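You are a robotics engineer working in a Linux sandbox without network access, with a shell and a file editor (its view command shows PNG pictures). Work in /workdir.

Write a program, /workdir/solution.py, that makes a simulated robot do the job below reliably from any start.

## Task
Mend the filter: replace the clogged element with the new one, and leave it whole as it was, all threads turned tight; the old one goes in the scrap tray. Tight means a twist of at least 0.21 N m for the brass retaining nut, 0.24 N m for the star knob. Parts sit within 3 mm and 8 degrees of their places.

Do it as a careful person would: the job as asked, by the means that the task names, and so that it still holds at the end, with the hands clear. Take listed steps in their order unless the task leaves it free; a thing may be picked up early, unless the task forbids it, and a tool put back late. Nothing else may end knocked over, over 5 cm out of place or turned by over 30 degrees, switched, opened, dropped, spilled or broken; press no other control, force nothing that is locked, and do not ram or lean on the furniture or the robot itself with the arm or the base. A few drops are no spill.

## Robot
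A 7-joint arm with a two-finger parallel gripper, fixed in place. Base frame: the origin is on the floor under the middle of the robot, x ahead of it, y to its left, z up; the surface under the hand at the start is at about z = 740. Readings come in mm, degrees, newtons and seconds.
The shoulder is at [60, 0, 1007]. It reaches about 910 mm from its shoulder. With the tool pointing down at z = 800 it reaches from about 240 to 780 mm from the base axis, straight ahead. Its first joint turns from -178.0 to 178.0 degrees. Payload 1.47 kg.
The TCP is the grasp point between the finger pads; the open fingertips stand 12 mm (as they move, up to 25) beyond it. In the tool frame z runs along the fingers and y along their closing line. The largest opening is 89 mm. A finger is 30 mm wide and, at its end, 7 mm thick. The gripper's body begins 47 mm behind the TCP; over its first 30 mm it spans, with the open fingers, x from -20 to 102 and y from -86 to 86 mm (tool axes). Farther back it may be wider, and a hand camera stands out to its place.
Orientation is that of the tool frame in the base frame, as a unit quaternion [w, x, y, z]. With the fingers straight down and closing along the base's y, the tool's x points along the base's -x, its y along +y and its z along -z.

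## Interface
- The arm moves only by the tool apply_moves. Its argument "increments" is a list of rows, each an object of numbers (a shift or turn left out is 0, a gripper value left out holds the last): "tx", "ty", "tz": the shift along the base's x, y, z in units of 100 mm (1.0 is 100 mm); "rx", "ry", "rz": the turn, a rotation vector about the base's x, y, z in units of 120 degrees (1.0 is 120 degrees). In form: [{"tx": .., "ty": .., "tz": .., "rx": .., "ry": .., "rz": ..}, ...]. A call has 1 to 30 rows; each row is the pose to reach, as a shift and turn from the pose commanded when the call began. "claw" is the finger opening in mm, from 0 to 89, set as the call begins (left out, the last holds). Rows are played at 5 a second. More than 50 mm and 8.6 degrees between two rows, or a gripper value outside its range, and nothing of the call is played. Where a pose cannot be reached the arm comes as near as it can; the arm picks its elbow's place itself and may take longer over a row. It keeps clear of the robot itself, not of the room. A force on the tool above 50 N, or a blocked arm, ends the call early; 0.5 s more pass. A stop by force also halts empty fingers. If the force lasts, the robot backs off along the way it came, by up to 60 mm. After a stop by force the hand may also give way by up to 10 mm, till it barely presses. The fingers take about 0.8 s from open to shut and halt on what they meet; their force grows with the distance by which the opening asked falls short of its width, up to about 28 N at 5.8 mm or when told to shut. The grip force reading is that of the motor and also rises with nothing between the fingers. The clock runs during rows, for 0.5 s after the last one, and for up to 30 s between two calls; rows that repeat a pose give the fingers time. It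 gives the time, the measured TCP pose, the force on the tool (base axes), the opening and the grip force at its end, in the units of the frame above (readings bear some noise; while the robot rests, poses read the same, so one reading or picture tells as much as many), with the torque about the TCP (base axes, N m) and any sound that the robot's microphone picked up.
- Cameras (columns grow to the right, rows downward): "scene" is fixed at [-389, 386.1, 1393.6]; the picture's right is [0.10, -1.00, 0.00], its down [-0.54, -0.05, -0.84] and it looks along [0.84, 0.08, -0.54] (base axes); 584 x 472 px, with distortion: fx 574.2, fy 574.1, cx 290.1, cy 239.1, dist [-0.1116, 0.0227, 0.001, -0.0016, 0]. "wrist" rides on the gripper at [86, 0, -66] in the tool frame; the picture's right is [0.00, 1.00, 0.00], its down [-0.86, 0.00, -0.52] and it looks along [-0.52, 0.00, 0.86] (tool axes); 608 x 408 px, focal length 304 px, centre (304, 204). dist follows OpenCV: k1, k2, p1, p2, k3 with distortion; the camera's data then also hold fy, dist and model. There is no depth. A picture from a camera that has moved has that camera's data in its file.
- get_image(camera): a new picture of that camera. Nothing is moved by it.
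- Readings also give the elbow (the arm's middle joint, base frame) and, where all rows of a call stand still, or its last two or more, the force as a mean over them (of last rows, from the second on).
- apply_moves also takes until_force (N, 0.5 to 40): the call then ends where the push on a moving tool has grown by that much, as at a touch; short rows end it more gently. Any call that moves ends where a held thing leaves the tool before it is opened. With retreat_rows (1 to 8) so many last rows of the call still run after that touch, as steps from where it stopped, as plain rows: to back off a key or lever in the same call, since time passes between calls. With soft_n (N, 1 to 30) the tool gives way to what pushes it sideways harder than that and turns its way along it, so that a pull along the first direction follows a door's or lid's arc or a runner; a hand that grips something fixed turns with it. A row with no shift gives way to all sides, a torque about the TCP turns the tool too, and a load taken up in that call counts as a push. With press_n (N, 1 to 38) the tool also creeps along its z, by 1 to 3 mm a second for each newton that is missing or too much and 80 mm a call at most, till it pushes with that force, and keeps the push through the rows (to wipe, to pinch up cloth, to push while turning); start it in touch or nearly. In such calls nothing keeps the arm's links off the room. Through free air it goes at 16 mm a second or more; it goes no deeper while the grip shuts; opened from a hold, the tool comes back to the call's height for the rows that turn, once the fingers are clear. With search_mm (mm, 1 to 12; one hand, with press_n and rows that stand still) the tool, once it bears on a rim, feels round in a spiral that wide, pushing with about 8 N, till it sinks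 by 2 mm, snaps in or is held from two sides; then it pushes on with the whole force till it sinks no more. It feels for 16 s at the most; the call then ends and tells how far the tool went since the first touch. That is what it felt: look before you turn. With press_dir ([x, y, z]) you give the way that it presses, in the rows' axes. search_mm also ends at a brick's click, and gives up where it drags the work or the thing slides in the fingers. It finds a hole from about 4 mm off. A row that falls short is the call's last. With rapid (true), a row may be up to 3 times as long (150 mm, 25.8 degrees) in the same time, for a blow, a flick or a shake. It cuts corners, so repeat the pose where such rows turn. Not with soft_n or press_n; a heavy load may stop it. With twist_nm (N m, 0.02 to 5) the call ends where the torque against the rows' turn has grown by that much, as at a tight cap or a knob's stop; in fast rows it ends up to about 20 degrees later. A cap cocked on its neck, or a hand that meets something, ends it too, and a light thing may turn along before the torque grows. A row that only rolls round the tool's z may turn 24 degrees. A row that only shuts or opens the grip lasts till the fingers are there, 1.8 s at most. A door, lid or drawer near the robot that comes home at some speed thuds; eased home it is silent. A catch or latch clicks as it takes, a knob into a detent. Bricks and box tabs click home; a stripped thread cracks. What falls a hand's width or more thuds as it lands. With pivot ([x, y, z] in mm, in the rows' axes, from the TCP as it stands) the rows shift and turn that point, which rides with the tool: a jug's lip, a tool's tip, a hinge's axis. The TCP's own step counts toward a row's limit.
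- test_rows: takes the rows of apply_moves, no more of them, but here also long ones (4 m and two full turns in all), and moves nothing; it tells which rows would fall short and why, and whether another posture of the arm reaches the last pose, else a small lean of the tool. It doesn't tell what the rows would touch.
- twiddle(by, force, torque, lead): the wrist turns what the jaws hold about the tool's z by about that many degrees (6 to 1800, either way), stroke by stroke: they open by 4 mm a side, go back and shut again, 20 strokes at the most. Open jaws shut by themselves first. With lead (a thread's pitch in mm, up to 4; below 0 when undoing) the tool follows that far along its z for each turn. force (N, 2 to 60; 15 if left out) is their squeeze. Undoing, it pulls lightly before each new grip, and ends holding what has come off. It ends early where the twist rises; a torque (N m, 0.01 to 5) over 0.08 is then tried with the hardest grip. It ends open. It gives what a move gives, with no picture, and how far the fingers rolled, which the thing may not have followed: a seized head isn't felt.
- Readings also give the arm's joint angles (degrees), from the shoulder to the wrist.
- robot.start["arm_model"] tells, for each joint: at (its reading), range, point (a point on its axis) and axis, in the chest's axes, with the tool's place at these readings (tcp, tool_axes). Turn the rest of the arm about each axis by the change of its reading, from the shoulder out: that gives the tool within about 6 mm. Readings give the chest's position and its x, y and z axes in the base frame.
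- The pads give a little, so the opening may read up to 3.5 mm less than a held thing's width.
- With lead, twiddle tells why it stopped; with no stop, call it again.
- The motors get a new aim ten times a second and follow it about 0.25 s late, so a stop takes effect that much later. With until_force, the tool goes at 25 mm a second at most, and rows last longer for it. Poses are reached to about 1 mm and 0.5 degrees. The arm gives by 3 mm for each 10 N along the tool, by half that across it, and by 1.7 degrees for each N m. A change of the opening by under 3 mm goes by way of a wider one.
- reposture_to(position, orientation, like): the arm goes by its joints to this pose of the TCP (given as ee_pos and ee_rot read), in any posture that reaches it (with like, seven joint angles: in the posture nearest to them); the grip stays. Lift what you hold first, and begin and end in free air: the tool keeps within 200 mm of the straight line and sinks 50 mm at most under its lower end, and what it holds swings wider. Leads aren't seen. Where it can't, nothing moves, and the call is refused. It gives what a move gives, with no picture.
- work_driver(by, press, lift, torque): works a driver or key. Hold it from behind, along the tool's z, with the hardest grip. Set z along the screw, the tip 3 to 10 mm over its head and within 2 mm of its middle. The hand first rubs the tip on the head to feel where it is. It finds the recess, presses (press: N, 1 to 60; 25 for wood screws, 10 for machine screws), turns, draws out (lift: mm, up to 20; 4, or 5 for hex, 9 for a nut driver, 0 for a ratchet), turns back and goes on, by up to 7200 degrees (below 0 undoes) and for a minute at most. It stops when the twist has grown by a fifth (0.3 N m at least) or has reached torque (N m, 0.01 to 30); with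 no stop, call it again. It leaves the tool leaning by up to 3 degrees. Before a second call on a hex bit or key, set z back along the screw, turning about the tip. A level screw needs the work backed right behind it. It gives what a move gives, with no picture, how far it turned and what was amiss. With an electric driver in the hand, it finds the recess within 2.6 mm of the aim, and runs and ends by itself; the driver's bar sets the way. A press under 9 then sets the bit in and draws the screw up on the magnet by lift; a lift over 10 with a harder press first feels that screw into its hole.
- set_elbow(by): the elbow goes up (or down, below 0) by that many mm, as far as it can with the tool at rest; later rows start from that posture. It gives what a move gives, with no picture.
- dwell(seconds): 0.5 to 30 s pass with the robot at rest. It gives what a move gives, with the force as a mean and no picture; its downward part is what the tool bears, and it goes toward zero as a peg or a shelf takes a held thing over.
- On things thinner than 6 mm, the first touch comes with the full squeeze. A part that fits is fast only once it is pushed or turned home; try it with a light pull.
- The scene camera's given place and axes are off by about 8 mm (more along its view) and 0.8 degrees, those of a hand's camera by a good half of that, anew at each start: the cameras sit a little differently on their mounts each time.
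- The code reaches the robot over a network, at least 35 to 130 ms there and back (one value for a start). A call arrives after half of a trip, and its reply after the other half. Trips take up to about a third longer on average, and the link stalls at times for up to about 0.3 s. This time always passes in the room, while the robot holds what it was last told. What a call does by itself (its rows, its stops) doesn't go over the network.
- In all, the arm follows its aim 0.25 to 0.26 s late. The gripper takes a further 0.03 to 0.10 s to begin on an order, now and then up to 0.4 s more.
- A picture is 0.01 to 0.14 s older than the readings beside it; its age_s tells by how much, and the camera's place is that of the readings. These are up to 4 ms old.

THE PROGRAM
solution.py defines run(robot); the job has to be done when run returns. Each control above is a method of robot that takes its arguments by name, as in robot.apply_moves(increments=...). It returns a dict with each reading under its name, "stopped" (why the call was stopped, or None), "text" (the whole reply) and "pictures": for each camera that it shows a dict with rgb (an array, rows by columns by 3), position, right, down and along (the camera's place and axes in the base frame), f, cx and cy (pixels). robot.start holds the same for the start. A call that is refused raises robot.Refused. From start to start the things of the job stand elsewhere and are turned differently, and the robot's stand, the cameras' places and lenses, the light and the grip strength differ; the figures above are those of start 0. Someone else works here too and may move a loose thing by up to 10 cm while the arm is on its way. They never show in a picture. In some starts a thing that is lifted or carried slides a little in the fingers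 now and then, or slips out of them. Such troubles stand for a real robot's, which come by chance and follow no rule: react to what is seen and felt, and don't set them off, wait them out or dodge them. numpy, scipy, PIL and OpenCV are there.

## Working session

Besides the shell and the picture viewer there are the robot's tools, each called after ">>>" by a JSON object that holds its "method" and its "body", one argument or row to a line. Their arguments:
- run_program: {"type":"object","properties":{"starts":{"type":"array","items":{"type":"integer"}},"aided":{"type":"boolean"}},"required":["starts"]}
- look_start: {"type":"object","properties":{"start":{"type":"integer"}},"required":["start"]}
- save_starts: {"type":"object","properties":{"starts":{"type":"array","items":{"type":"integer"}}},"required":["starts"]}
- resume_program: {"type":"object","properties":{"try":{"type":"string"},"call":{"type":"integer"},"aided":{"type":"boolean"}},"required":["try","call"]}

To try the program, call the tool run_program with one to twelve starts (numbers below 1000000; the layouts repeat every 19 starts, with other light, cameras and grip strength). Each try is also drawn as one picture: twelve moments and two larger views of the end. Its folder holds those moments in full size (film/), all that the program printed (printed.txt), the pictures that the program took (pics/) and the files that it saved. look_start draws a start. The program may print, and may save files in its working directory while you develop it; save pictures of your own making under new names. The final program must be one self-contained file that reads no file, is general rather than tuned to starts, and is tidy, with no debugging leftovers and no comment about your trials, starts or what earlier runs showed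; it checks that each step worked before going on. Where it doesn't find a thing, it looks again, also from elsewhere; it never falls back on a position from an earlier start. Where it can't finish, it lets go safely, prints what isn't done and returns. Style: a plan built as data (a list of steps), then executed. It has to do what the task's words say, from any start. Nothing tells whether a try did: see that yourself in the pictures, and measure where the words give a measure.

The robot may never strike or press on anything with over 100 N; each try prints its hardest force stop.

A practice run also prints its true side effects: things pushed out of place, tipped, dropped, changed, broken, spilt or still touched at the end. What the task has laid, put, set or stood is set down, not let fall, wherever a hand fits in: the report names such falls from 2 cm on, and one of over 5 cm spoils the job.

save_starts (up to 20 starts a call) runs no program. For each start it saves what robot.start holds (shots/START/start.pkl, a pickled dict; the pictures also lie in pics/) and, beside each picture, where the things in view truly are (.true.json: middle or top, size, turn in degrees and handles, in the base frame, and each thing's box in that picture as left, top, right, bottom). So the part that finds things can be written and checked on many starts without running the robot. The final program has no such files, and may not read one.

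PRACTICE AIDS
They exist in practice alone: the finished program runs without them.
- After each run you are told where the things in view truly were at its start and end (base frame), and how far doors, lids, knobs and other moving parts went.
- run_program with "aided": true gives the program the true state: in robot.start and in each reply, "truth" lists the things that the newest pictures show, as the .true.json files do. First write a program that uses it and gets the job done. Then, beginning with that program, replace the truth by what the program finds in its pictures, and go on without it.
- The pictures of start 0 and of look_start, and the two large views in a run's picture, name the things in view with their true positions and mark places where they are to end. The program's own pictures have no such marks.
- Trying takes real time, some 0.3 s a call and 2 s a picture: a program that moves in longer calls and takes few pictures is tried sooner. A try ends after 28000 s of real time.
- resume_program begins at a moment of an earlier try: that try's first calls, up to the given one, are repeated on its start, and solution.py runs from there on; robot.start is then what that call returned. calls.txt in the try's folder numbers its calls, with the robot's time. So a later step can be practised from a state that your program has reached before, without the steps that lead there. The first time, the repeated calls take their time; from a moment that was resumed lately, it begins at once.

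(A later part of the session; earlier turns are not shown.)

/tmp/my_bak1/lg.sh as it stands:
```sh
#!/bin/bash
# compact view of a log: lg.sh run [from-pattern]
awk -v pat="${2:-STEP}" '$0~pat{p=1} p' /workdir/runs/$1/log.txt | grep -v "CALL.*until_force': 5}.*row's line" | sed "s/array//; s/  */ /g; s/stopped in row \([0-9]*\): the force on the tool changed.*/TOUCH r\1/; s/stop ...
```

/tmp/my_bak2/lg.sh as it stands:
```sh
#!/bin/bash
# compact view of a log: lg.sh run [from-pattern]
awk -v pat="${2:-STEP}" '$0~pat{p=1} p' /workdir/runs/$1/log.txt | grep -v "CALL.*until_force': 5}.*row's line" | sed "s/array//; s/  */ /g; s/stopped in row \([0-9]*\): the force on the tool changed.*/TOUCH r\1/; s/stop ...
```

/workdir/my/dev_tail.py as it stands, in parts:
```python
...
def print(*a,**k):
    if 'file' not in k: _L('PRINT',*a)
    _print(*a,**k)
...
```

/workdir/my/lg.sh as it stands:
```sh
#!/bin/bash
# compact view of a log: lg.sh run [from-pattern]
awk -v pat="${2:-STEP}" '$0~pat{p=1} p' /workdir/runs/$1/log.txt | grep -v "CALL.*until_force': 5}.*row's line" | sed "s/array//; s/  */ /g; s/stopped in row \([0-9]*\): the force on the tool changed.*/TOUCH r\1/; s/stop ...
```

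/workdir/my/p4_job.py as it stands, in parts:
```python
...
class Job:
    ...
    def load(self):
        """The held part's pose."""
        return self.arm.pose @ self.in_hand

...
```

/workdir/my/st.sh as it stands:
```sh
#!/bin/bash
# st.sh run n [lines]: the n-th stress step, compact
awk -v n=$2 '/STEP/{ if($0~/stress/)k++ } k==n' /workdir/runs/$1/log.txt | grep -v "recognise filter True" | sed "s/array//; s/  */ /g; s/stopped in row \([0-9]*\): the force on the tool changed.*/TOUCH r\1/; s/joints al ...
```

>>> {"method": "run_program", "body": {
  "starts": [6,11,12,13,15,17,7,9,10],
  "aided": true
}}

```text
start 6: the program ran to its end; ended at 867 s after 481 calls; force stops 0; side effects: none; picture: runs/018_start6/film.png
truly, at the start (base frame, mm): element middle [279.0, 569.0, 786.0], turned -94.0 degrees; filter cover middle [240.0, 453.0, 835.0], turned -45.0 degrees; star knob middle [240.0, 453.0, 891.0], turned -45.0 degrees; scrap tray top [445.0, 382.0, 762.0], turned -45.0 degrees
truly, at the end (base frame, mm): filter cover middle [239.0, 452.0, 835.0], turned 16.0 degrees; star knob middle [240.0, 451.0, 891.0], turned 109.0 degrees; clogged element middle [444.0, 381.0, 790.0], turned -72.0 degrees; scrap tray top [445.0, 381.0, 762.0], turned -45.0 degrees; filter head middle [240.0, 451.0, 829.0], turned -45.0 degrees; filter kit board middle [254.0, 466.0, 749.0], turned -45.0 degrees; filter leaflet middle [474.0, 716.0, 873.0], turned -26.0 degrees; scrap tray middle [445.0, 381.0, 773.0], turned -45.0 degrees
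The filter has its new element and both threads are tight.
t 867.0 calls 481 pics 80

start 11: the program ran to its end; ended at 860 s after 482 calls; force stops 0; side effects: none; picture: runs/018_start11/film.png
truly, at the start (base frame, mm): element middle [95.0, 621.0, 786.0], turned -155.0 degrees; filter cover middle [205.0, 488.0, 835.0], turned -45.0 degrees; star knob middle [205.0, 488.0, 891.0], turned -45.0 degrees; scrap tray top [410.0, 417.0, 762.0], turned -45.0 degrees; scrap tray middle [410.0, 417.0, 773.0], turned -45.0 degrees
truly, at the end (base frame, mm): filter cover middle [204.0, 486.0, 835.0], turned 21.0 degrees; star knob middle [204.0, 487.0, 891.0], turned 106.0 degrees; clogged element middle [409.0, 416.0, 790.0], turned -63.0 degrees; scrap tray top [410.0, 417.0, 762.0], turned -45.0 degrees; filter head middle [204.0, 487.0, 829.0], turned -45.0 degrees; filter kit board middle [219.0, 502.0, 749.0], turned -45.0 degrees; filter leaflet middle [499.0, 686.0, 873.0], turned -42.0 degrees; scrap tray middle [410.0, 417.0, 773.0], turned -45.0 degrees
unscrew the retaining nut: the retaining nut slipped out of the fingers
The filter has its new element and both threads are tight.
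t 859.5 calls 482 pics 81

start 12: the program ran to its end; ended at 815 s after 464 calls; force stops 0; side effects: none; picture: runs/018_start12/film.png
truly, at the start (base frame, mm): element middle [484.0, 251.0, 786.0], turned -141.0 degrees; filter cover middle [440.0, 50.0, 835.0], turned -90.0 degrees; star knob middle [440.0, 50.0, 891.0], turned -90.0 degrees; scrap tray top [535.0, -145.0, 762.0], turned -90.0 degrees; filter head middle [440.0, 50.0, 829.0], turned -90.0 degrees; filter kit board middle [460.0, 50.0, 749.0], turned -90.0 degrees; knurled collet nut middle [540.0, 430.0, 752.0], turned 90.0 degrees
truly, at the end (base frame, mm): filter cover middle [438.0, 50.0, 835.0], turned -8.0 degrees; star knob middle [438.0, 50.0, 891.0], turned 63.0 degrees; clogged element middle [533.0, -146.0, 790.0], turned -109.0 degrees; scrap tray top [535.0, -145.0, 762.0], turned -90.0 degrees; filter head middle [438.0, 50.0, 829.0], turned -90.0 degrees; filter kit board middle [460.0, 50.0, 749.0], turned -90.0 degrees; filter leaflet middle [785.0, -14.0, 873.0], turned -80.0 degrees; scrap tray middle [535.0, -145.0, 773.0], turned -90.0 degrees
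The filter has its new element and both threads are tight.
t 814.8 calls 464 pics 73

start 13: the program ran to its end; ended at 849 s after 489 calls; force stops 0; side effects: none; picture: runs/018_start13/film.png
truly, at the start (base frame, mm): element middle [142.0, 558.0, 786.0], turned -71.0 degrees; filter cover middle [240.0, 453.0, 835.0], turned -45.0 degrees; star knob middle [240.0, 453.0, 891.0], turned -45.0 degrees; scrap tray top [445.0, 382.0, 762.0], turned -45.0 degrees; filter head middle [240.0, 453.0, 829.0], turned -45.0 degrees; filter kit board middle [255.0, 467.0, 749.0], turned -45.0 degrees; scrap tray middle [445.0, 382.0, 773.0], turned -45.0 degrees
truly, at the end (base frame, mm): filter cover middle [240.0, 452.0, 835.0], turned 16.0 degrees; star knob middle [239.0, 451.0, 891.0], turned 107.0 degrees; clogged element middle [444.0, 380.0, 790.0], turned -71.0 degrees; scrap tray top [445.0, 381.0, 762.0], turned -45.0 degrees; filter head middle [239.0, 451.0, 829.0], turned -45.0 degrees; filter kit board middle [254.0, 466.0, 749.0], turned -45.0 degrees; scrap tray middle [445.0, 381.0, 773.0], turned -45.0 degrees; filter leaflet middle [586.0, 642.0, 873.0], turned -44.0 degrees
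The filter has its new element and both threads are tight.
t 849.0 calls 489 pics 83

start 15: the program ran to its end; ended at 845 s after 471 calls; force stops 0; side effects: none; picture: runs/018_start15/film.png
truly, at the start (base frame, mm): element middle [490.0, 386.0, 786.0], turned 99.0 degrees; filter cover middle [440.0, 250.0, 835.0], turned -90.0 degrees; star knob middle [440.0, 250.0, 891.0], turned -90.0 degrees; scrap tray top [535.0, 55.0, 762.0], turned -90.0 degrees; filter head middle [440.0, 250.0, 829.0], turned -90.0 degrees; filter kit board middle [460.0, 250.0, 749.0], turned -90.0 degrees; scrap tray middle [535.0, 55.0, 773.0], turned -90.0 degrees
truly, at the end (base frame, mm): filter cover middle [438.0, 250.0, 835.0], turned -33.0 degrees; star knob middle [437.0, 250.0, 891.0], turned 61.0 degrees; clogged element middle [534.0, 54.0, 790.0], turned -111.0 degrees; scrap tray top [534.0, 55.0, 762.0], turned -90.0 degrees; filter head middle [437.0, 250.0, 829.0], turned -90.0 degrees; filter kit board middle [459.0, 250.0, 749.0], turned -90.0 degrees; scrap tray middle [534.0, 55.0, 773.0], turned -90.0 degrees; filter leaflet middle [819.0, 155.0, 873.0], turned -109.0 degrees
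The filter has its new element and both threads are tight.
t 845.0 calls 471 pics 80

start 17: the program ran to its end; ended at 942 s after 522 calls; force stops 0; side effects: none; picture: runs/018_start17/film.png
truly, at the start (base frame, mm): element middle [452.0, 219.0, 786.0], turned -34.0 degrees; filter cover middle [440.0, 100.0, 835.0], turned -90.0 degrees; star knob middle [440.0, 100.0, 891.0], turned -90.0 degrees; scrap tray top [535.0, -95.0, 762.0], turned -90.0 degrees; filter head middle [440.0, 100.0, 829.0], turned -90.0 degrees; filter kit board middle [460.0, 100.0, 749.0], turned -90.0 degrees; scrap tray middle [535.0, -95.0, 773.0], turned -90.0 degrees
truly, at the end (base frame, mm): filter cover middle [437.0, 99.0, 835.0], turned -26.0 degrees; star knob middle [437.0, 99.0, 891.0], turned 52.0 degrees; clogged element middle [534.0, -96.0, 790.0], turned -116.0 degrees; scrap tray top [535.0, -95.0, 762.0], turned -90.0 degrees; filter head middle [437.0, 99.0, 829.0], turned -90.0 degrees; filter kit board middle [460.0, 100.0, 749.0], turned -90.0 degrees; scrap tray middle [535.0, -95.0, 773.0], turned -90.0 degrees; filter leaflet middle [806.0, 71.0, 873.0], turned -104.0 degrees
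unscrew the retaining nut: the retaining nut slipped out of the fingers
put the cover on: the cover slipped out of the fingers
The filter has its new element and both threads are tight.
t 941.8 calls 522 pics 91

start 7: the program ran to its end; ended at 863 s after 502 calls; force stops 0; side effects: none; picture: runs/018_start7/film.png
truly, at the start (base frame, mm): element middle [245.0, 780.0, 786.0], turned -178.0 degrees; filter cover middle [276.0, 559.0, 835.0], turned -45.0 degrees; star knob middle [276.0, 559.0, 891.0], turned -45.0 degrees; scrap tray top [481.0, 488.0, 762.0], turned -45.0 degrees
truly, at the end (base frame, mm): filter cover middle [272.0, 555.0, 835.0], turned 17.0 degrees; star knob middle [272.0, 555.0, 891.0], turned 98.0 degrees; clogged element middle [479.0, 486.0, 790.0], turned -66.0 degrees; scrap tray top [481.0, 488.0, 762.0], turned -45.0 degrees; filter head middle [272.0, 555.0, 829.0], turned -47.0 degrees; filter kit board middle [290.0, 572.0, 749.0], turned -45.0 degrees; filter leaflet middle [517.0, 805.0, 873.0], turned -42.0 degrees; scrap tray middle [481.0, 488.0, 773.0], turned -45.0 degrees
unscrew the retaining nut: the retaining nut does not come free
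The filter has its new element and both threads are tight.
t 862.9 calls 502 pics 83

start 9: the program ran to its end; ended at 871 s after 508 calls; force stops 0; side effects: none; picture: runs/018_start9/film.png
truly, at the start (base frame, mm): element middle [253.0, 735.0, 786.0], turned -61.0 degrees; filter cover middle [276.0, 488.0, 835.0], turned -45.0 degrees; star knob middle [276.0, 488.0, 891.0], turned -45.0 degrees; scrap tray top [481.0, 417.0, 762.0], turned -45.0 degrees; scrap tray middle [481.0, 417.0, 773.0], turned -45.0 degrees
truly, at the end (base frame, mm): filter cover middle [275.0, 488.0, 835.0], turned 17.0 degrees; star knob middle [275.0, 487.0, 891.0], turned 105.0 degrees; clogged element middle [480.0, 416.0, 790.0], turned -72.0 degrees; scrap tray top [481.0, 417.0, 762.0], turned -45.0 degrees; filter head middle [275.0, 487.0, 829.0], turned -45.0 degrees; filter kit board middle [290.0, 502.0, 749.0], turned -45.0 degrees; scrap tray middle [481.0, 417.0, 773.0], turned -45.0 degrees; filter leaflet middle [608.0, 704.0, 873.0], turned -43.0 degrees
unscrew the retaining nut: the retaining nut slipped out of the fingers
The filter has its new element and both threads are tight.
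t 870.5 calls 508 pics 85

start 10: the program ran to its end; ended at 822 s after 481 calls; force stops 0; side effects: none; picture: runs/018_start10/film.png
truly, at the start (base frame, mm): element middle [217.0, 804.0, 759.0], turned 131.0 degrees; filter cover middle [170.0, 523.0, 835.0], turned -45.0 degrees; star knob middle [170.0, 523.0, 891.0], turned -45.0 degrees; scrap tray top [375.0, 453.0, 762.0], turned -45.0 degrees
truly, at the end (base frame, mm): filter cover middle [170.0, 522.0, 835.0], turned 10.0 degrees; star knob middle [169.0, 522.0, 891.0], turned 104.0 degrees; clogged element middle [373.0, 451.0, 790.0], turned -62.0 degrees; scrap tray top [375.0, 452.0, 762.0], turned -45.0 degrees; filter head middle [169.0, 522.0, 829.0], turned -45.0 degrees; filter kit board middle [184.0, 537.0, 749.0], turned -45.0 degrees; scrap tray middle [375.0, 452.0, 773.0], turned -45.0 degrees; filter leaflet middle [439.0, 795.0, 873.0], turned -60.0 degrees
The filter has its new element and both threads are tight.
t 821.7 calls 481 pics 79
```

View /workdir/runs/018_start17/film.png

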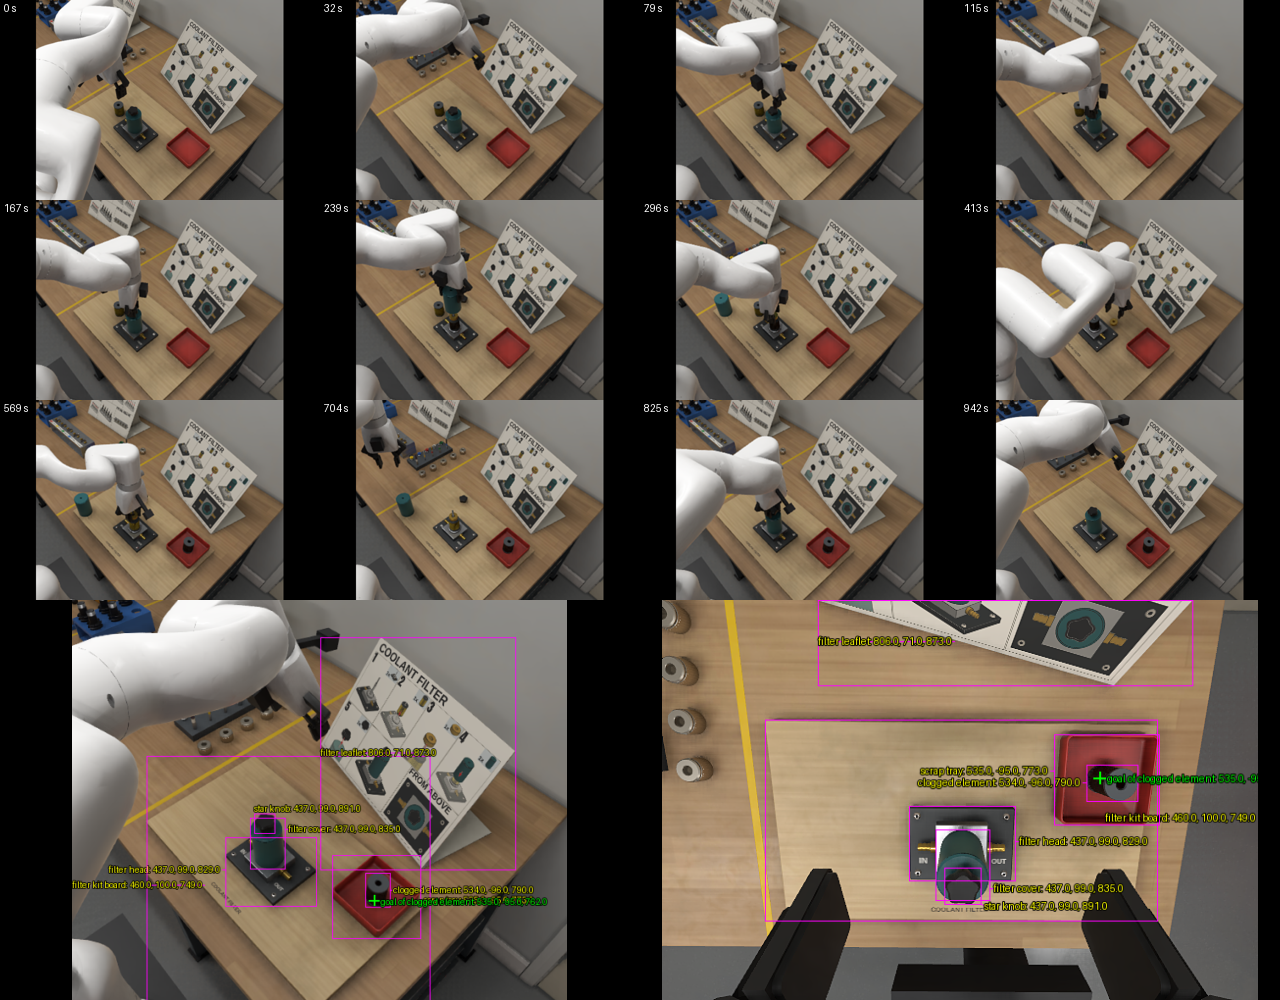

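```bash
cd /workdir && cat runs/018_start17/printed.txt; ls runs/018_start17 | grep -v '^v[0-9]'; my/lg.sh 018_start7 'unscrew the retaining' 200 | head -60
```

```text
unscrew the retaining nut: the retaining nut slipped out of the fingers
put the cover on: the cover slipped out of the fingers
The filter has its new element and both threads are tight.
t 941.8 calls 522 pics 91
calls.txt
film
film.png
log.txt
pics
printed.txt
solution.py
trace.pkl
[124 t222] ==== STEP unscrew the retaining nut
[125 t224] grasp nut [275.2 558.2 880.5] wrist 0 lean 0
[127 t230] v23 recognise nut True (0.76, 0) err [-0.3 1. 0.5] tilt 0.0/0 [-0.6 0.3 94. ] (filter 0.89 at [-0.5 -0.4] e0.9)
[127 t230] grasp nut [275.7 559. 880.5] wrist 2 lean 0
[130 t237] v24 recognise nut True (0.8, 0) err [-0.3 0.5 0.5] tilt 0.0/0 [-0.2 -0. 94. ] (filter 0.84 at [ 0. -1.1] e1.0)
[135 t245] stroke nut 216 {} False h 94.9 F [0.9 2.9 0.3] T -0.03 gap 31.8
[141 t254] stroke nut 216 {} False h 95.8 F [ 2.3 2.8 -0.2] T -0.09 gap 32.0
[143 t256]  {'until_force': 12} [273.1, 556.4, 884.5] F [-3.0, -6.3, -3.2] T -0.03 gap 32.0 | TOUCH r4
[144 t257]  {'until_force': 15} [273.0, 556.5, 884.5] F [-2.5, -6.6, -4.2] T 0.02 gap 32.0 | TOUCH r3
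[147 t262] v25 recognise nut True (0.77, 0) err [0.1 0.4 0. ] tilt 0.0/0 [-0.6 -3.3 95.6] (filter 0.9 at [-0.5 -3.3] e0.4)
[147 t262] PRINT unscrew the retaining nut: the retaining nut does not come free
[151 t267] grasp nut [273.1 556.4 882. ] wrist 5 lean 0
[153 t275] v26 recognise nut True (0.8, 0) err [-0.4 -0.5 -1.5] tilt 0.0/0 [-0.3 -4.4 94. ] (filter 0.89 at [-0.3 -4.3] e0.6)
[153 t275] grasp nut [272.6 555.5 880.5] wrist 3 lean 0
[156 t282] v27 recognise nut True (0.82, 0) err [-0.1 0.7 0.1] tilt 0.0/0 [-0.9 -3.3 95.7] (filter 0.87 at [-0.8 -4.2] e0.7)
[161 t289] stroke nut 216 {} False h 96.6 F [ 0.9 2.1 -0.9] T -0.03 gap 31.5
[167 t299] stroke nut 216 {} False h 97.5 F [2.7 0. 0.3] T -0.01 gap 31.1
[173 t309] stroke nut 216 {} False h 98.4 F [-0.2 0.7 0.2] T 0.03 gap 31.2
[179 t319] stroke nut 216 {} False h 99.3 F [ 1.8 -1.5 1.6] T 0.03 gap 31.8
[185 t328] stroke nut 216 {} False h 100.2 F [ 1. -1.3 0.2] T 0.03 gap 32.2
[191 t338] stroke nut 216 {} False h 101.1 F [ 1.8 2.2 -0.2] T -0.07 gap 32.1
[197 t348] stroke nut 216 {} False h 102.0 F [ 1. 2.9 -0.3] T -0.06 gap 30.9
[203 t358] stroke nut 216 {} False h 102.9 F [ 2. -1.4 -0.5] T -0.02 gap 31.1
[209 t368] stroke nut 216 {} False h 103.0 F [ 0.5 -0.4 -0.2] T -0.02 gap 31.8
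[211 t372] rest [225. -46. 0.] 0 0
[213 t378] v28 inspect nut 0.95 was (([-0.8, -0.1, 29.3]), -0.0) now [-0.7 -0. 29.4] 0.0 err [-0.7 -0.3 -0.4] tilt 0.2/0 gap 31.8
[213 t378] rest [225. -46. 0.] 0 0
[215 t380]  {'until_force': 3} [403.4, 367.4, 787.2] F [0.6, -0.4, 0.2] T 0.0 gap 31.8 | TOUCH r6
[218 t385] v29 recognise nut True (0.93, 0) err [0.3 0.6 0.5] tilt 0.2/0 [224.9 -45.2 0. ] 
[218 t385] ==== STEP put the clogged element in the scrap tray
[219 t386] grasp old [272.3 556. 859. ] wrist 0 lean 0
[221 t393] v30 recognise old True (0.68, 0) err [-0.2 0.4 -0. ] tilt 0.0/0 [-0.8 -3.5 38. ] (filter 0.89 at [-0.5 -4.5] e0.8)
[221 t393] grasp old [272.8 556.4 859. ] wrist 1 lean 0
[224 t400] v31 recognise old True (0.73, 0) err [-0.3 0.4 -0. ] tilt 0.0/0 [-0.8 -3.6 38. ] (filter 0.83 at [-0.7 -4.4] e0.7)
[228 t411] v32 recognise tray True (0.84, 0) err [-1.5 -1. -0. ] tilt 0.0/0 [194.6 93.2 0. ] 
[228 t411] rest [195. 93. 0.] 0 0
[230 t413] v33 inspect old 0.89 was (([ 0.3, 0.1, 63.7]), 0.1) now [-0.1 0.1 63.9] -0.3 err [-0.2 0.4 -0.4] tilt 0.2/0 gap 39.6
[230 t413] rest [195. 93. 0.] 0 0
[232 t415]  {'until_force': 3} [478.2, 485.8, 825.7] F [-0.7, -0.7, 0.6] T 0.0 gap 39.6 | TOUCH r6
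[235 t419] v34 recognise old True (0.74, 0) err [-0.4 -0.2 -0. ] tilt 0.1/0 [194.9 91.7 4. ] 
[236 t419] v35 recognise tray True (0.71, 0) err [-1.3 -0.8 -0. ] tilt 0.0/0 [194.7 93.5 0. ] 
[237 t419] v36 recognise old True (0.73, 0) err [-0.5 -0.2 -0. ] tilt 0.1/0 [194.8 91.6 4. ] 
[237 t419] ==== STEP put the new element on
[238 t422] grasp new [244.3 774.1 809.9] wrist -1 lean -25
[240 t425] v37 recognise new True (0.95, 0) err [ 0.3 -0. -0. ] tilt 0.0/0 [-178. 135.4 0. ] 
[240 t425] grasp new [243.4 774.4 809.9] wrist 6 lean -25
[243 t430] v38 recognise new True (0.79, 0) err [ 0.3 -0.1 -0. ] tilt 0.0/0 [-178. 135.3 0. ] 
[245 t434] rest [ 50. 108. 0.] 0 0
[247 t437] v39 inspect new 0.9 was (([-15.8, -0.1, 49.7]), -25.2) now [-16.1 -0.1 49.7] -25.4 err [ 0.1 -0.2 -0.1] tilt 0.2/0 gap 39.5
[247 t437] rest [ 50. 108. 0.] 0 0
[249 t439]  {'until_force': 3} [384.3, 594.1, 809.8] F [-0.6, -0.2, -0.2] T 0.01 gap 39.5 | TOUCH r6
[252 t443] v40 recognise new True (0.94, 0) err [ 0.6 0. -0. ] tilt 0.1/0 [ 49.7 108.3 0. ] 
[253 t444] grasp new [387.6 600. 821. ] wrist 5 lean 0
[255 t447] v41 recognise new True (0.76, 0) err [ 0.2 -0.4 -0. ] tilt 0.1/0 [ 49.8 107.8 0. ] 
[255 t447] grasp new [387.3 599.6 821. ] wrist 2 lean 0
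[258 t451] v42 recognise new True (0.72, 0) err [ 0.3 0. -0. ] tilt 0.1/0 [ 49.5 108.1 0. ] 
[262 t459] v43 inspect new 0.88 was (([-0.6, 0. , 63.4]), -0.1) now [-0.8 0.1 63.6] -0.4 err [ 0.6 0.3 -0.9] tilt 0.3/0 gap 39.6
[263 t459] v44 recognise filter True (0.91, 0) (filter 0.91 at [-0.5 -3.7] e0.1)
[267 t469]  {'until_force': 7} [272.2, 556.7, 859.3] F [-1.0, -0.2, 0.6] T 0.0 gap 39.6 | TOUCH r10
[268 t472] v45 inspect new 0.87 was (([-0.8, 0.1, 63.6]), -0.4) now [-1.1 0.1 63.8] -0.7 err [ 0.8 -0.5 -0.5] tilt 0.5/0 gap 39.6
```

```bash
cd /workdir && python3 - <<'E'
import pickle
tr=pickle.load(open('runs/018_start7/trace.pkl','rb'))
for t in tr:
    if 236<t[0]<263: print(t[0],t[1],t[2],t[4],t[5],t[6],t[7],(t[9] or '')[:60])
E
cat runs/018_start7/printed.txt; grep -c . runs/018_start7/calls.txt
```

```text
236.8 {'until_force': 5} [275.4, 559.4, 879.6] [-0.2, 0.7, -0.6] [0.0, 0.03, -0.01] 49.4 0.1 
238.2 {'claw': 44.0} [275.4, 559.4, 879.8] [0.2, -0.3, 0.1] [-0.04, -0.03, -0.01] 44.6 0.0 
239.8 {} [276.2, 559.7, 880.6] [0.3, -0.1, 0.0] [-0.04, -0.04, 0.01] 44.6 0.1 
241.0 {} [275.0, 557.7, 880.1] [-0.1, 0.1, -0.8] [0.01, -0.02, 0.0] 44.6 0.1 
242.1 {'claw': 0.0} [275.6, 558.4, 880.0] [0.3, 1.6, 0.9] [0.01, -0.02, 0.04] 31.8 27.7 
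244.7 {} [275.3, 558.3, 880.8] [0.9, 2.9, 0.3] [-0.04, 0.05, -0.03] 31.8 27.9 
245.9 {'until_force': 5} [275.3, 558.3, 880.8] [0.9, 3.4, 0.2] [-0.04, -0.02, 0.05] 31.8 27.7 stopped in row 3: the force on the tool changed by as much a
246.9 {'claw': 44.0} [275.2, 557.3, 881.0] [0.1, 0.3, 0.3] [-0.03, 0.02, 0.0] 44.1 0.2 
249.6 {} [275.0, 557.8, 880.4] [0.1, 0.3, -0.4] [0.01, 0.03, 0.02] 44.1 0.1 
250.7 {} [275.0, 557.9, 881.6] [1.3, 0.1, 0.3] [-0.02, -0.04, -0.02] 44.1 0.1 
251.9 {'claw': 0.0} [275.4, 558.4, 881.7] [-0.1, 2.4, -0.2] [0.04, -0.02, -0.01] 32.0 27.9 
254.5 {} [275.3, 558.5, 882.4] [2.3, 2.8, -0.2] [-0.06, -0.01, -0.09] 32.0 27.3 
255.6 {'until_force': 5} [275.3, 558.5, 882.4] [2.2, 3.1, -3.2] [0.1, -0.05, -0.04] 32.0 28.2 
256.9 {'until_force': 12} [273.1, 556.4, 884.5] [-3.0, -6.3, -3.2] [0.1, 0.02, -0.03] 32.0 27.8 stopped in row 4: the force on the tool changed by as much a
258.1 {'until_force': 15} [273.0, 556.5, 884.5] [-2.5, -6.6, -4.2] [-0.04, 0.04, 0.02] 32.0 27.9 stopped in row 3: the force on the tool changed by as much a
259.7 {'claw': 45.0} [273.0, 556.8, 885.0] [0.8, 0.5, 0.0] [-0.03, -0.01, 0.01] 45.2 0.1 
261.6 {} [274.9, 557.1, 943.9] [0.5, -0.8, 0.4] [-0.01, -0.03, -0.04] 45.2 0.1 
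unscrew the retaining nut: the retaining nut does not come free
The filter has its new element and both threads are tight.
t 862.9 calls 502 pics 83
502
```

```bash
cd /workdir && my/lg.sh 018_start17 'unscrew the retaining' 220 | grep -v stroke | sed -n '1,40p'; my/lg.sh 018_start17 'put the cover on' 220 | grep -v stroke | sed -n '1,40p'
```

```text
[128 t250] ==== STEP unscrew the retaining nut
[129 t252] grasp nut [439.6 99.9 880.9] wrist 3 lean 0
[131 t258] v25 recognise nut True (0.79, 0) err [0. 0. 0.9] tilt 0.0/0 [ 0.3 0.1 94. ] (filter 0.86 at [ 0.1 -0.7] e0.8)
[131 t258] grasp nut [440. 100. 880.9] wrist 1 lean 0
[134 t265] v26 recognise nut True (0.77, 0) err [ 0.2 -0. 0.9] tilt 0.0/0 [ 0.3 0.3 94. ] (filter 0.78 at [ 0.2 -1. ] e1.1)
[201 t380] rest [ 25. 130. 0.] 0 0
[202 t380]  {} [552.9, 79.6, 942.0] F [-0.1, -0.4, -0.2] T -0.01 gap 0.0 | stopped in row 18: the held thing left the tool
[202 t384] PRINT unscrew the retaining nut: the retaining nut slipped out of the fingers
[206 t388] v27 guess1 nut 0.86 [(0.86, 0), (0.46, 90), (0.54, 180), (0.0, 0)] err [-0.4 0.4 0.9] tilt 0.0/0 [19. 81. 8.]
[213 t405] v30 guess3 nut 0.87 [(0.87, 0), (0.31, 90), (0.45, 180)] err [-0.1 -0. 0.9] tilt 0.0/0 [20. 81. 8.]
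[214 t409] grasp nut [522.1 81.3 786.8] wrist -5 lean 5
[216 t413] v31 recognise nut True (0.92, 0) err [-0. 0.2 0.9] tilt 0.0/0 [19.4 81. 0. ] 
[216 t413] grasp nut [522.2 81.5 786.8] wrist -1 lean 5
[219 t418] v32 recognise nut True (0.85, 0) err [-0.6 0.1 0.9] tilt 0.0/0 [19.5 80.4 0. ] 
[221 t421] rest [ 25. 130. 0.] 0 0
[223 t423] v33 inspect nut 0.97 was (([ 0.8, 0. , 28.9]), 5.1) now [ 0.6 0.3 28.9] 4.9 err [ 0.2 0.1 -0. ] tilt 0.1/1 gap 30.9
[223 t423] rest [ 25. 130. 0.] 0 0
[225 t425]  {'until_force': 3} [571.4, 76.7, 787.1] F [-0.3, -0.9, 0.3] T 0.04 gap 30.9 | TOUCH r5
[228 t430] v34 recognise nut True (0.94, 0) err [ 0.2 -0.6 0.9] tilt 0.1/0 [ 24.4 130.2 0. ] 
[228 t430] ==== STEP put the clogged element in the scrap tray
[229 t431] grasp old [438.9 100. 859.4] wrist 3 lean 0
[231 t437] v35 recognise old True (0.69, 0) err [ 0.9 -0.2 0.4] tilt 0.0/0 [ 0.5 -0. 38. ] (filter 0.85 at [ 0.4 -1.2] e0.3)
[231 t437] grasp old [439.9 99.8 859.4] wrist 4 lean 0
[234 t442] v36 recognise old True (0.73, 0) err [ 0.9 -0.1 0.4] tilt 0.0/0 [ 0.4 -0. 38. ] (filter 0.69 at [ 0.1 -1.6] e0.7)
[238 t453] v37 recognise tray True (0.78, 0) err [-1.2 -0.4 0.4] tilt 0.0/0 [196. 93.1 0. ] 
[238 t453] rest [196. 93. 0.] 0 0
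[240 t456] v38 inspect old 0.88 was (([-0.5, 0.1, 63.3]), -0.2) now [-1.6 0.3 68.5] -1.0 err [-0.7 -0.6 -0.3] tilt 0.9/0 gap 38.6
[240 t456] rest [196. 93. 0.] 0 0
[242 t458]  {'until_force': 3} [534.8, -95.6, 830.3] F [0.4, 0.5, 0.3] T 0.03 gap 38.6 | TOUCH r6
[245 t462] v39 recognise old True (0.76, 0) err [ 0.6 -0.9 0.4] tilt 0.1/0 [196.6 93.9 4. ] 
[246 t462] v40 recognise tray True (0.58, 0) err [-1. -0.6 0.4] tilt 0.0/0 [196.3 93.2 0. ] 
[247 t462] v41 recognise old True (0.78, 0) err [ 0.6 -0.8 0.4] tilt 0.1/0 [196.5 93.9 4. ] 
[247 t462] ==== STEP put the new element on
[248 t465] grasp new [452. 218.9 821.4] wrist -6 lean 0
[250 t469] v42 recognise new True (0.73, 0) err [ 0.2 -0. 0.4] tilt 0.0/0 [-118.6 12.8 0. ] 
[250 t469] grasp new [452.2 219. 821.4] wrist 5 lean 0
[253 t474] v43 recognise new True (0.72, 0) err [-0.1 -0.1 0.4] tilt 0.0/0 [-118.6 12.5 0. ] 
[257 t482] v44 inspect new 0.86 was (([-0.5, -0.2, 63.4]), 0.0) now [-0.7 -0.1 63.5] -0.3 err [-0.3 0.2 0.1] tilt 0.6/0 gap 40.3
[258 t482] v45 recognise filter True (0.92, 0) (filter 0.92 at [ 0.1 -0.6] e0.4)
[262 t492]  {'until_force': 7} [439.7, 100.7, 859.4] F [0.2, 0.1, 0.2] T 0.0 gap 40.3 | TOUCH r10
[378 t682] ==== STEP put the cover on
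[379 t684] grasp cover [349. 325.3 838.4] wrist 6 lean 0
[381 t688] v65 recognise cover True (0.81, 0) err [-0.2 0.6 0.4] tilt 0.1/0 [-225.6 -90.2 0. ] 
[381 t688] grasp cover [348.8 325.6 838.4] wrist -6 lean 0
[384 t693] v66 recognise cover True (0.92, 0) err [-0.1 0.5 0.4] tilt 0.1/0 [-225.5 -90.1 0. ] 
[387 t697]  {} [348.5, 325.3, 1011.4] F [0.3, -1.1, 1.3] T 0.01 gap 0.0 | stopped in row 8: the held thing left the tool
[387 t699] PRINT put the cover on: the cover slipped out of the fingers
[391 t704] v67 guess1 cover 0.68 [(0.68, 0), (0.3, 90), (0.51, 180), (0.05, 0)] err [0.4 0.4 0.4] tilt 0.0/0 [-220. -85. 45.]
[398 t722] v70 guess3 cover 0.81 [(0.81, 0), (0.08, 90), (0.57, 180)] err [0.2 0.1 0.4] tilt 0.0/0 [-220. -85. 45.]
[399 t730] grasp cover [354.2 320.1 838.4] wrist -2 lean 0
[401 t734] v71 recognise cover True (0.81, 0) err [0.2 0.3 0.4] tilt 0.0/0 [-220.4 -84.8 0. ] 
[401 t734] grasp cover [354.2 320.3 838.4] wrist -5 lean 0
[404 t739] v72 recognise cover True (0.93, 0) err [ 0.1 -0. 0.4] tilt 0.0/0 [-220. -84.8 0. ] 
[408 t747] v73 inspect cover 0.86 was (([-0.9, 0.2, 80.1]), -0.2) now [-0.4 0.3 80. ] 0.1 err [-0.2 -0.3 0.8] tilt 0.3/0 gap 57.6
[409 t747] v74 recognise filter True (0.92, 0) (filter 0.92 at [ 1.5 -2.5] e0.5)
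[413 t757]  {'until_force': 7} [437.4, 99.8, 870.4] F [-0.3, -0.2, 0.5] T 0.02 gap 57.6 | TOUCH r11
[414 t760] v75 inspect cover 0.75 was (([-0.4, 0.3, 80. ]), 0.1) now [ 0. 0.4 80. ] 0.3 err [0.7 0.6 0.4] tilt 0.3/0 gap 57.6
[415 t760] v76 recognise filter True (0.93, 0) (filter 0.93 at [ 1.1 -2.5] e0.5)
[418 t764] v77 recognise cover True (0.76, 0) err [0.6 0.8 0.4] tilt 0.0/0 [ 0.5 -2.3 32. ] (filter 0.93 at [ 1.1 -2.5] e0.4)
[418 t764] ==== STEP put the star knob on
[419 t766] grasp knob [570.4 201.8 786.4] wrist -1 lean 0
[421 t770] v78 recognise knob True (0.79, 0) err [ 0.2 -0.6 0.9] tilt 0.1/0 [-100.6 130.7 0. ] 
[421 t770] grasp knob [570.2 201.4 786.4] wrist -1 lean 0
[424 t774] v79 recognise knob True (0.84, 0) err [-0.1 -0.5 0.9] tilt 0.1/0 [-100.7 130.4 0. ] 
[428 t783] v80 inspect knob 0.96 was (([ 0. , -0. , 28.7]), -0.0) now [ 0.1 0.3 28.8] 0.1 err [0.4 0.5 0.6] tilt 0.1/0 gap 33.8
[429 t783] v81 recognise filter True (0.91, 0) (filter 0.91 at [ 1. -2.5] e0.5)
[432 t786]  {'until_force': 7} [437.2, 99.6, 915.0] F [0.1, 0.1, 0.3] T -0.01 gap 33.8 | TOUCH r10
[433 t789] v82 inspect knob 0.93 was (([ 0.1, 0.3, 28.8]), 0.1) now [ 0.2 0.2 28.8] 0.0 err [0.5 0.8 0.7] tilt 0.1/0 gap 33.8
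[434 t789] v83 recognise filter True (0.93, 0) (filter 0.93 at [ 0.9 -2.6] e0.5)
[437 t793] v84 recognise knob True (0.9, 0) err [ 0.9 0.3 -0.2] tilt 0.0/0 [ 1. -2. 126.9] (filter 0.92 at [ 0.7 -2.4] e0.7)
[437 t793] ==== STEP turn the star knob tight
[438 t795] grasp knob [437.9 99.3 913.3] wrist -3 lean 0
[440 t800] v85 recognise knob True (0.91, 0) err [ 0.3 -0.1 -0.6] tilt 0.0/0 [ 1.3 -2.6 126.5] (filter 0.88 at [ 1.2 -2.6] e0.4)
[440 t800] grasp knob [437.3 98.9 912.9] wrist -4 lean 0
[443 t805] v86 recognise knob True (0.79, 0) err [-0.1 -0. 0.1] tilt 0.0/0 [ 1.3 -3. 127.2] (filter 0.85 at [ 1.4 -2.9] e0.1)
[448 t811]  {'press_n': 3, 'twist_nm': 0.15} [437.3, 99.4, 913.3] F [-1.0, -0.5, 2.8] T 0.05 gap 34.2 | None | 
[499 t918]  {'twist_nm': 0.12} [436.7, 99.6, 908.2] F [0.9, 0.5, 0.1] T -0.04 gap 33.7 | TWIST r2
0.09 0.18 0.17 0.16 0.22 0.33 0.43 0.25 0.57 [515 t934] v87 recognise knob True (0.86, 0) err [0.7 0.4 0.9] tilt 0.0/0 [ 0.9 -2.2 122. ] (filter 0.89 at [ 1.1 -2.5] e0.5)
[515 t934] ==== STEP check the result with the hand clear
[519 t939] v89 recognise tray True (0.59, 0) err [ 2. -2.4 0.4] tilt 0.0/0 [198.1 96.3 0. ] 
```

```bash
cd /workdir && cat my/zoom.py my/rlib.py my/t17.py my/t18.py; my/st.sh 017_start1 1 60
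```

```text
# zoom.py key cols size run/vNNN ... : crops round the true place of a thing
exec(open('my/rlib.py').read())
k=sys.argv[1]; size=int(sys.argv[3]); L=[]
for f in [f for a in sys.argv[4:] for f in sorted(glob.glob('runs/'+a+'.pkl'))]:
    j,v,d=restore(f); t=d['truth'].get(NAMES[k])
    if not t: continue
    c=v.camera.to_local(np.array(t['centre'])); px=v.pixels(c); w=1.6*max(j.things[k].radius,j.things[k].height/2)*304/c[2]
    im=cv2.warpAffine((255*(d['rgb'][:,:,::-1]/255.)**.55).astype(np.uint8),np.array([[1,0,w-px[0]],[0,1,w-px[1]]])*size/2/w,(size,size),flags=cv2.INTER_CUBIC)
    L.append(label(im,f"{f[7:-4].replace('start','')} t{t['tilt']} y{t.get('yaw')}"))
print(t); sheet(L,int(sys.argv[2]))
import pickle,json,time,sys,glob,re
for f in ('p1_motion','p2_vision','p3_world','p4_job'): exec(open(f'/workdir/my/{f}.py').read())
_t=open('/workdir/my/tlib.py').read(); exec(_t[_t.index('np.set_print'):])
NAMES={'knob':'star knob','cover':'filter cover','nut':'brass retaining nut','old':'clogged element','new':'element','tray':'scrap tray','filter':'filter head'}
def restore(f,past=False):
    d=pickle.load(open(f,'rb')); j=Job.__new__(Job); U=lambda q:None if q is None else Pose(q[0].copy(),q[1].copy())
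    j.parts=make_parts(); j.mount=U(d['mount']); j.bench=Bench(U(d['bench']),list(j.parts.values()))
    for k,p in j.parts.items(): p.pose=U(d['parts'][k])
    j.bench.tray.pose=U(d['tray'])
    if d['leaflet']: j.bench.leaflet=[Block(U(d['leaflet']),(430,330),200,bears=False)]
    j.held=d['held'] and j.parts[d['held']]; j.in_hand=U(d['in_hand']); T=Pose(d['p'],d['R'])
    v=View(d,T@j.mount,T)
    v=v.without([T.to_world(q) for q in finger_hulls(d['gap'])])
    if d.get('filter'): j.bench.filter.pose=U(d['filter'])
    if j.held and past: v=v.without([j.held.corners(T@j.in_hand)])
    j.look=lambda:v; j.things=dict(j.parts,tray=j.bench.tray,filter=j.bench.filter)
    return j,v,d
def events(run,kind):
    for line in open(f'{run}/log.txt'):
        m=re.search(r' v(\d+) '+kind+r' (\w+)',line)
        if m: yield f'{run}/v{int(m[1]):03d}.pkl',m[2]
def label(im,t):
    cv2.putText(im,t,(4,16),0,.5,(0,0,255),1,cv2.LINE_AA); return im
exec(open('my/rlib.py').read())
L=[]
for f in sys.argv[1:]:
    j,v,d=restore('runs/'+f+'.pkl'); j.picture=lambda:v; was=j.in_hand; p=j.held; t=d['truth'][NAMES[d['held']]]
    j.inspect(); P=v.tool@was; T=P.shifted(t['centre']-P.to_world(p.middle))
    L.append(crop(d['rgb'],v,[(p.solid,v.tool@j.in_hand),(p.solid,P)],600,.6)); print(was.p,j.in_hand.p,lean(was),lean(j.in_hand),v.tool.to_local(T.p))
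sheet(L,len(L))
# multi-view guess on saved views: t18.py key run/vA run/vB ...
exec(open('my/rlib.py').read())
k=sys.argv[1]; R=[restore('runs/'+f+'.pkl',True) for f in sys.argv[2:]]; j=R[0][0]; th=j.things[k]; V=[r[1] for r in R]; t=R[-1][2]['truth'][NAMES[k]]
J=Thing.judge
def judge(s,p,v):
    r=J(s,p,v); print('  ',round(r[0],2),(r[1].to_world(s.middle)-t['centre']).round(1),round(angle_between(r[1].axis,UP)),round(heading(r[1].axis))); return r
Thing.judge=judge
t0=time.time(); pt=np.array(t['centre'])+[3,-4,0]
s,p=j.bench.best_guess(th,V,pt+[(x,y,0) for x,y in product(range(-20,21,5),repeat=2)],5); print(t['tilt'],s,time.time()-t0)
sheet([crop(r[2]['rgb'],r[1],[(th.solid,p)],300,.55) for r in R],len(R))
[208] ==== STEP stress knob
[209] grasp knob [373.2 350.2 785.4] wrist 0 lean 0
[211] v29 rec knob True (0.75, 0) err [ 0.3 0.5 -0.1] tilt 0.2/0 [-150.3 -67. 0. ] 
[211] grasp knob [373.3 350.5 785.4] wrist 0 lean 0
[214] v30 rec knob True (0.75, 0) err [-0.1 0.3 -0.1] tilt 0.2/0 [-150. -67.3 0. ] 
[218] v31 inspect knob 0.96 [-0.6, -0.1, 27.7]), 0.0 -> [-0.9 0. 27.7] 0.1 err [-0.1 -0.5 -0.8] tilt 0.3/2 gap 34.5
[220] OVER ROD knob 2
[223] DROPPED knob
[224] PRINT stress knob: the star knob slipped out of the fingers
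[228] v33 guess1 knob 0.78 [(0.67, 0), (0.69, 40), (0.27, 90), (0.78, 180), (0.03, 0)] err [ 0.1 0.5 -0.1] tilt 180.0/180 [-230. -121. 12.]
[235] v36 guess3 knob 0.76 [(0.4, 0), (0.34, 40), (0.25, 90), (0.76, 180)] err [-0.5 -0. -0.1] tilt 180.0/180 [-230. -122. 12.]
[236] grasp knob [306.4 430.1 785.6] wrist 60 lean 120
[238] v37 rec knob True (0.75, 180) err [-0.3 -0.1 -0.1] tilt 180.0/180 [-229.5 -121.6 23. ] 
[238] grasp knob [306.6 430.2 785.6] wrist 61 lean 120
[241] v38 rec knob True (0.66, 180) err [-0.4 -0. -0.1] tilt 180.0/180 [-229.6 -121.8 23. ] 
[243] rest [-125. -90. 0.] 60 90
[245] v39 inspect knob 0.51 [ 1.7, -0. , 13.4]), 120.0 -> [13.9 0.9 0.9] 126.8 err [15.6 -4.3 3.6] tilt 96.9/90 gap 34.5
[245] rest [-125. -90. 0.] 60 90
[247]  {uf: 3} [350.9, 325.5, 786.8] F [0.4, -0.2, 1.1] T -0.01 gap 34.5 | TOUCH r5
[250] v40 rec knob False (0.27, 90) err [19.1 1.3 -0.6] tilt 90.0/90 [-122.7 -78.7 17. ] 
[251] v41 guess1 knob 0.6 [(0.6, 0), (0.42, 40), (0.26, 90), (0.2, 180), (0.0, 0)] err [-78.2 -38.5 -24.1] tilt 0.0/90 [ -85. -187. -6.]
[259] v44 guess3 knob 0.13 [(0.13, 0), (0.08, 40), (0.13, 90), (0.13, 180), (0.15, 13), (0.0, 18), (0.17, 109), (0.13, 161)] err [-102.3 -68.7 -24.1] tilt 0.0/90 [ -55. -211. -6.]
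[261] v45 guess1 knob 0.65 [(0.54, 0), (0.65, 40), (0.35, 90), (0.34, 180), (0.07, 0)] err [ 0.2 2.8 -3.6] tilt 40.0/90 [-126. -109. 14.]
[267] v48 guess3 knob 0.55 [(0.33, 0), (0.37, 40), (0.55, 90), (0.16, 180), (0.41, 33), (0.41, 35), (0.53, 91), (0.45, 114)] err [-7.5 1.9 -0.6] tilt 90.0/90 [-126. -117. 17.]
[268] grasp knob [342.3 322.3 788.1] wrist -120 lean 45
[271] v49 rec knob True (0.46, 90) err [-7.2 1.6 -0.6] tilt 90.0/90 [-128. -127.5 17. ] 
[271] grasp knob [342.8 320.9 787.5] wrist -117 lean 40
[274] v50 rec knob False (0.35, 90) err [-7.2 1.6 -0.6] tilt 90.0/90 [-128. -127.5 17. ] 
[276] v51 rec knob True (0.56, 90) err [-7.8 1.8 -0.6] tilt 90.0/90 [-127.8 -128.2 17. ] 
[276] grasp knob [342.4 321.6 787.5] wrist -119 lean 40
[278] v52 rec knob True (0.56, 90) err [-7.4 1.7 -0.6] tilt 90.0/90 [-127.7 -127.8 17. ] 
[278] grasp knob [342.7 321.8 787.5] wrist -120 lean 40
[281] v53 rec knob False (0.29, 90) err [-7.4 1.7 -0.6] tilt 90.0/90 [-127.7 -127.8 17. ] 
[283] v54 rec knob True (0.5, 90) err [-7.3 1.8 -0.6] tilt 90.0/90 [-127.6 -127.8 17. ] 
[283] grasp knob [342.4 322. 788.1] wrist -120 lean 45
[285] v55 rec knob True (0.45, 90) err [-7.8 1.8 -0.6] tilt 90.0/90 [-127. -128.3 17. ] 
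[285] grasp knob [341.6 323.2 788.5] wrist 57 lean -50
[285] grasp knob [341.6 323.2 788.5] wrist 57 lean -50
[288] v56 rec knob True (0.53, 90) err [-9.1 2.4 -0.6] tilt 90.0/90 [-128.1 -129.6 17. ] 
[288] grasp knob [340.1 323. 788.5] wrist 60 lean -50
[291] v57 rec knob True (0.44, 90) err [-12.3 4.4 -0.6] tilt 90.0/90 [-135.9 -129.8 17. ] 
[293] v58 rec knob False (0.25, 90) err [-12.3 4.4 -0.6] tilt 90.0/90 [-135.9 -129.8 17. ] 
[294] v59 guess1 knob 0.45 [(0.45, 0), (0.38, 40), (0.27, 90), (0.24, 180), (0.0, 0)] err [-77.2 -51.5 -24.1] tilt 0.0/90 [ -72. -186. -6.]
[302] v62 guess3 knob 0.18 [(0.16, 0), (0.18, 40), (0.15, 90), (0.16, 180), (0.26, 10), (0.23, 11), (0.19, 106), (0.2, 111)] err [-99.7 -81.8 -21.6] tilt 40.0/90 [ -42. -209. -4.]
[304] v63 guess1 knob 0.62 [(0.5, 0), (0.62, 40), (0.5, 90), (0.3, 180), (0.06, 0)] err [-1. 2.1 -3.6] tilt 40.0/90 [-126. -110. 14.]
[310] v66 guess3 knob 0.54 [(0.37, 0), (0.39, 40), (0.54, 90), (0.15, 180), (0.41, 33), (0.4, 32), (0.55, 91), (0.45, 114)] err [-7.3 1.6 -0.6] tilt 90.0/90 [-125. -116. 17.]
[311] grasp knob [342. 322.9 788.5] wrist 57 lean -50
[313] v67 rec knob True (0.53, 90) err [-9.5 1.9 -0.6] tilt 90.0/90 [-127.3 -130. 17. ] 
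[313] grasp knob [339.8 323. 788.5] wrist 58 lean -50
[316] v68 rec knob False (0.31, 90) err [-9.5 1.9 -0.6] tilt 90.0/90 [-127.3 -130. 17. ] 
[318] v69 rec knob True (0.55, 90) err [-9.7 2.3 -0.6] tilt 90.0/90 [-128.1 -130.1 17. ] 
[318] PRINT stress knob: the fingers do not get round the star knob
[322] grasp knob [340.5 322.4 787.5] wrist -120 lean 40
[325] v70 rec knob True (0.53, 90) err [-7.2 1.7 -0.6] tilt 90.0/90 [-127.5 -127.6 17. ] 
[325] grasp knob [342.6 322. 788.1] wrist -120 lean 45
[328] v71 rec knob False (0.39, 90) err [-7.2 1.7 -0.6] tilt 90.0/90 [-127.5 -127.6 17. ] 
[330] v72 rec knob True (0.49, 90) err [-7.2 1.8 -0.6] tilt 90.0/90 [-127.9 -127.6 17. ] 
[330] grasp knob [342.9 321.6 787.5] wrist -119 lean 40
[332] v73 rec knob True (0.47, 90) err [-7.5 1.4 -0.6] tilt 90.0/90 [-127.6 -127.8 17. ] 
[332] grasp knob [342.6 321. 787.5] wrist -118 lean 40
```

```bash
cd /workdir && python3 my/zoom.py knob 6 220 '017_start1/v03[3-9]' '017_start1/v04[05-9]' '017_start1/v05[0-7]' '017_start1/v06[4-6]'
```

```text
{'name': 'star knob', 'centre': [331.0, 324.0, 775.0], 'size': [36.0, 34.0, 23.0], 'yaw': 78.0, 'tilt': 90, 'foot_top_z': [753.0, 798.0]}
```

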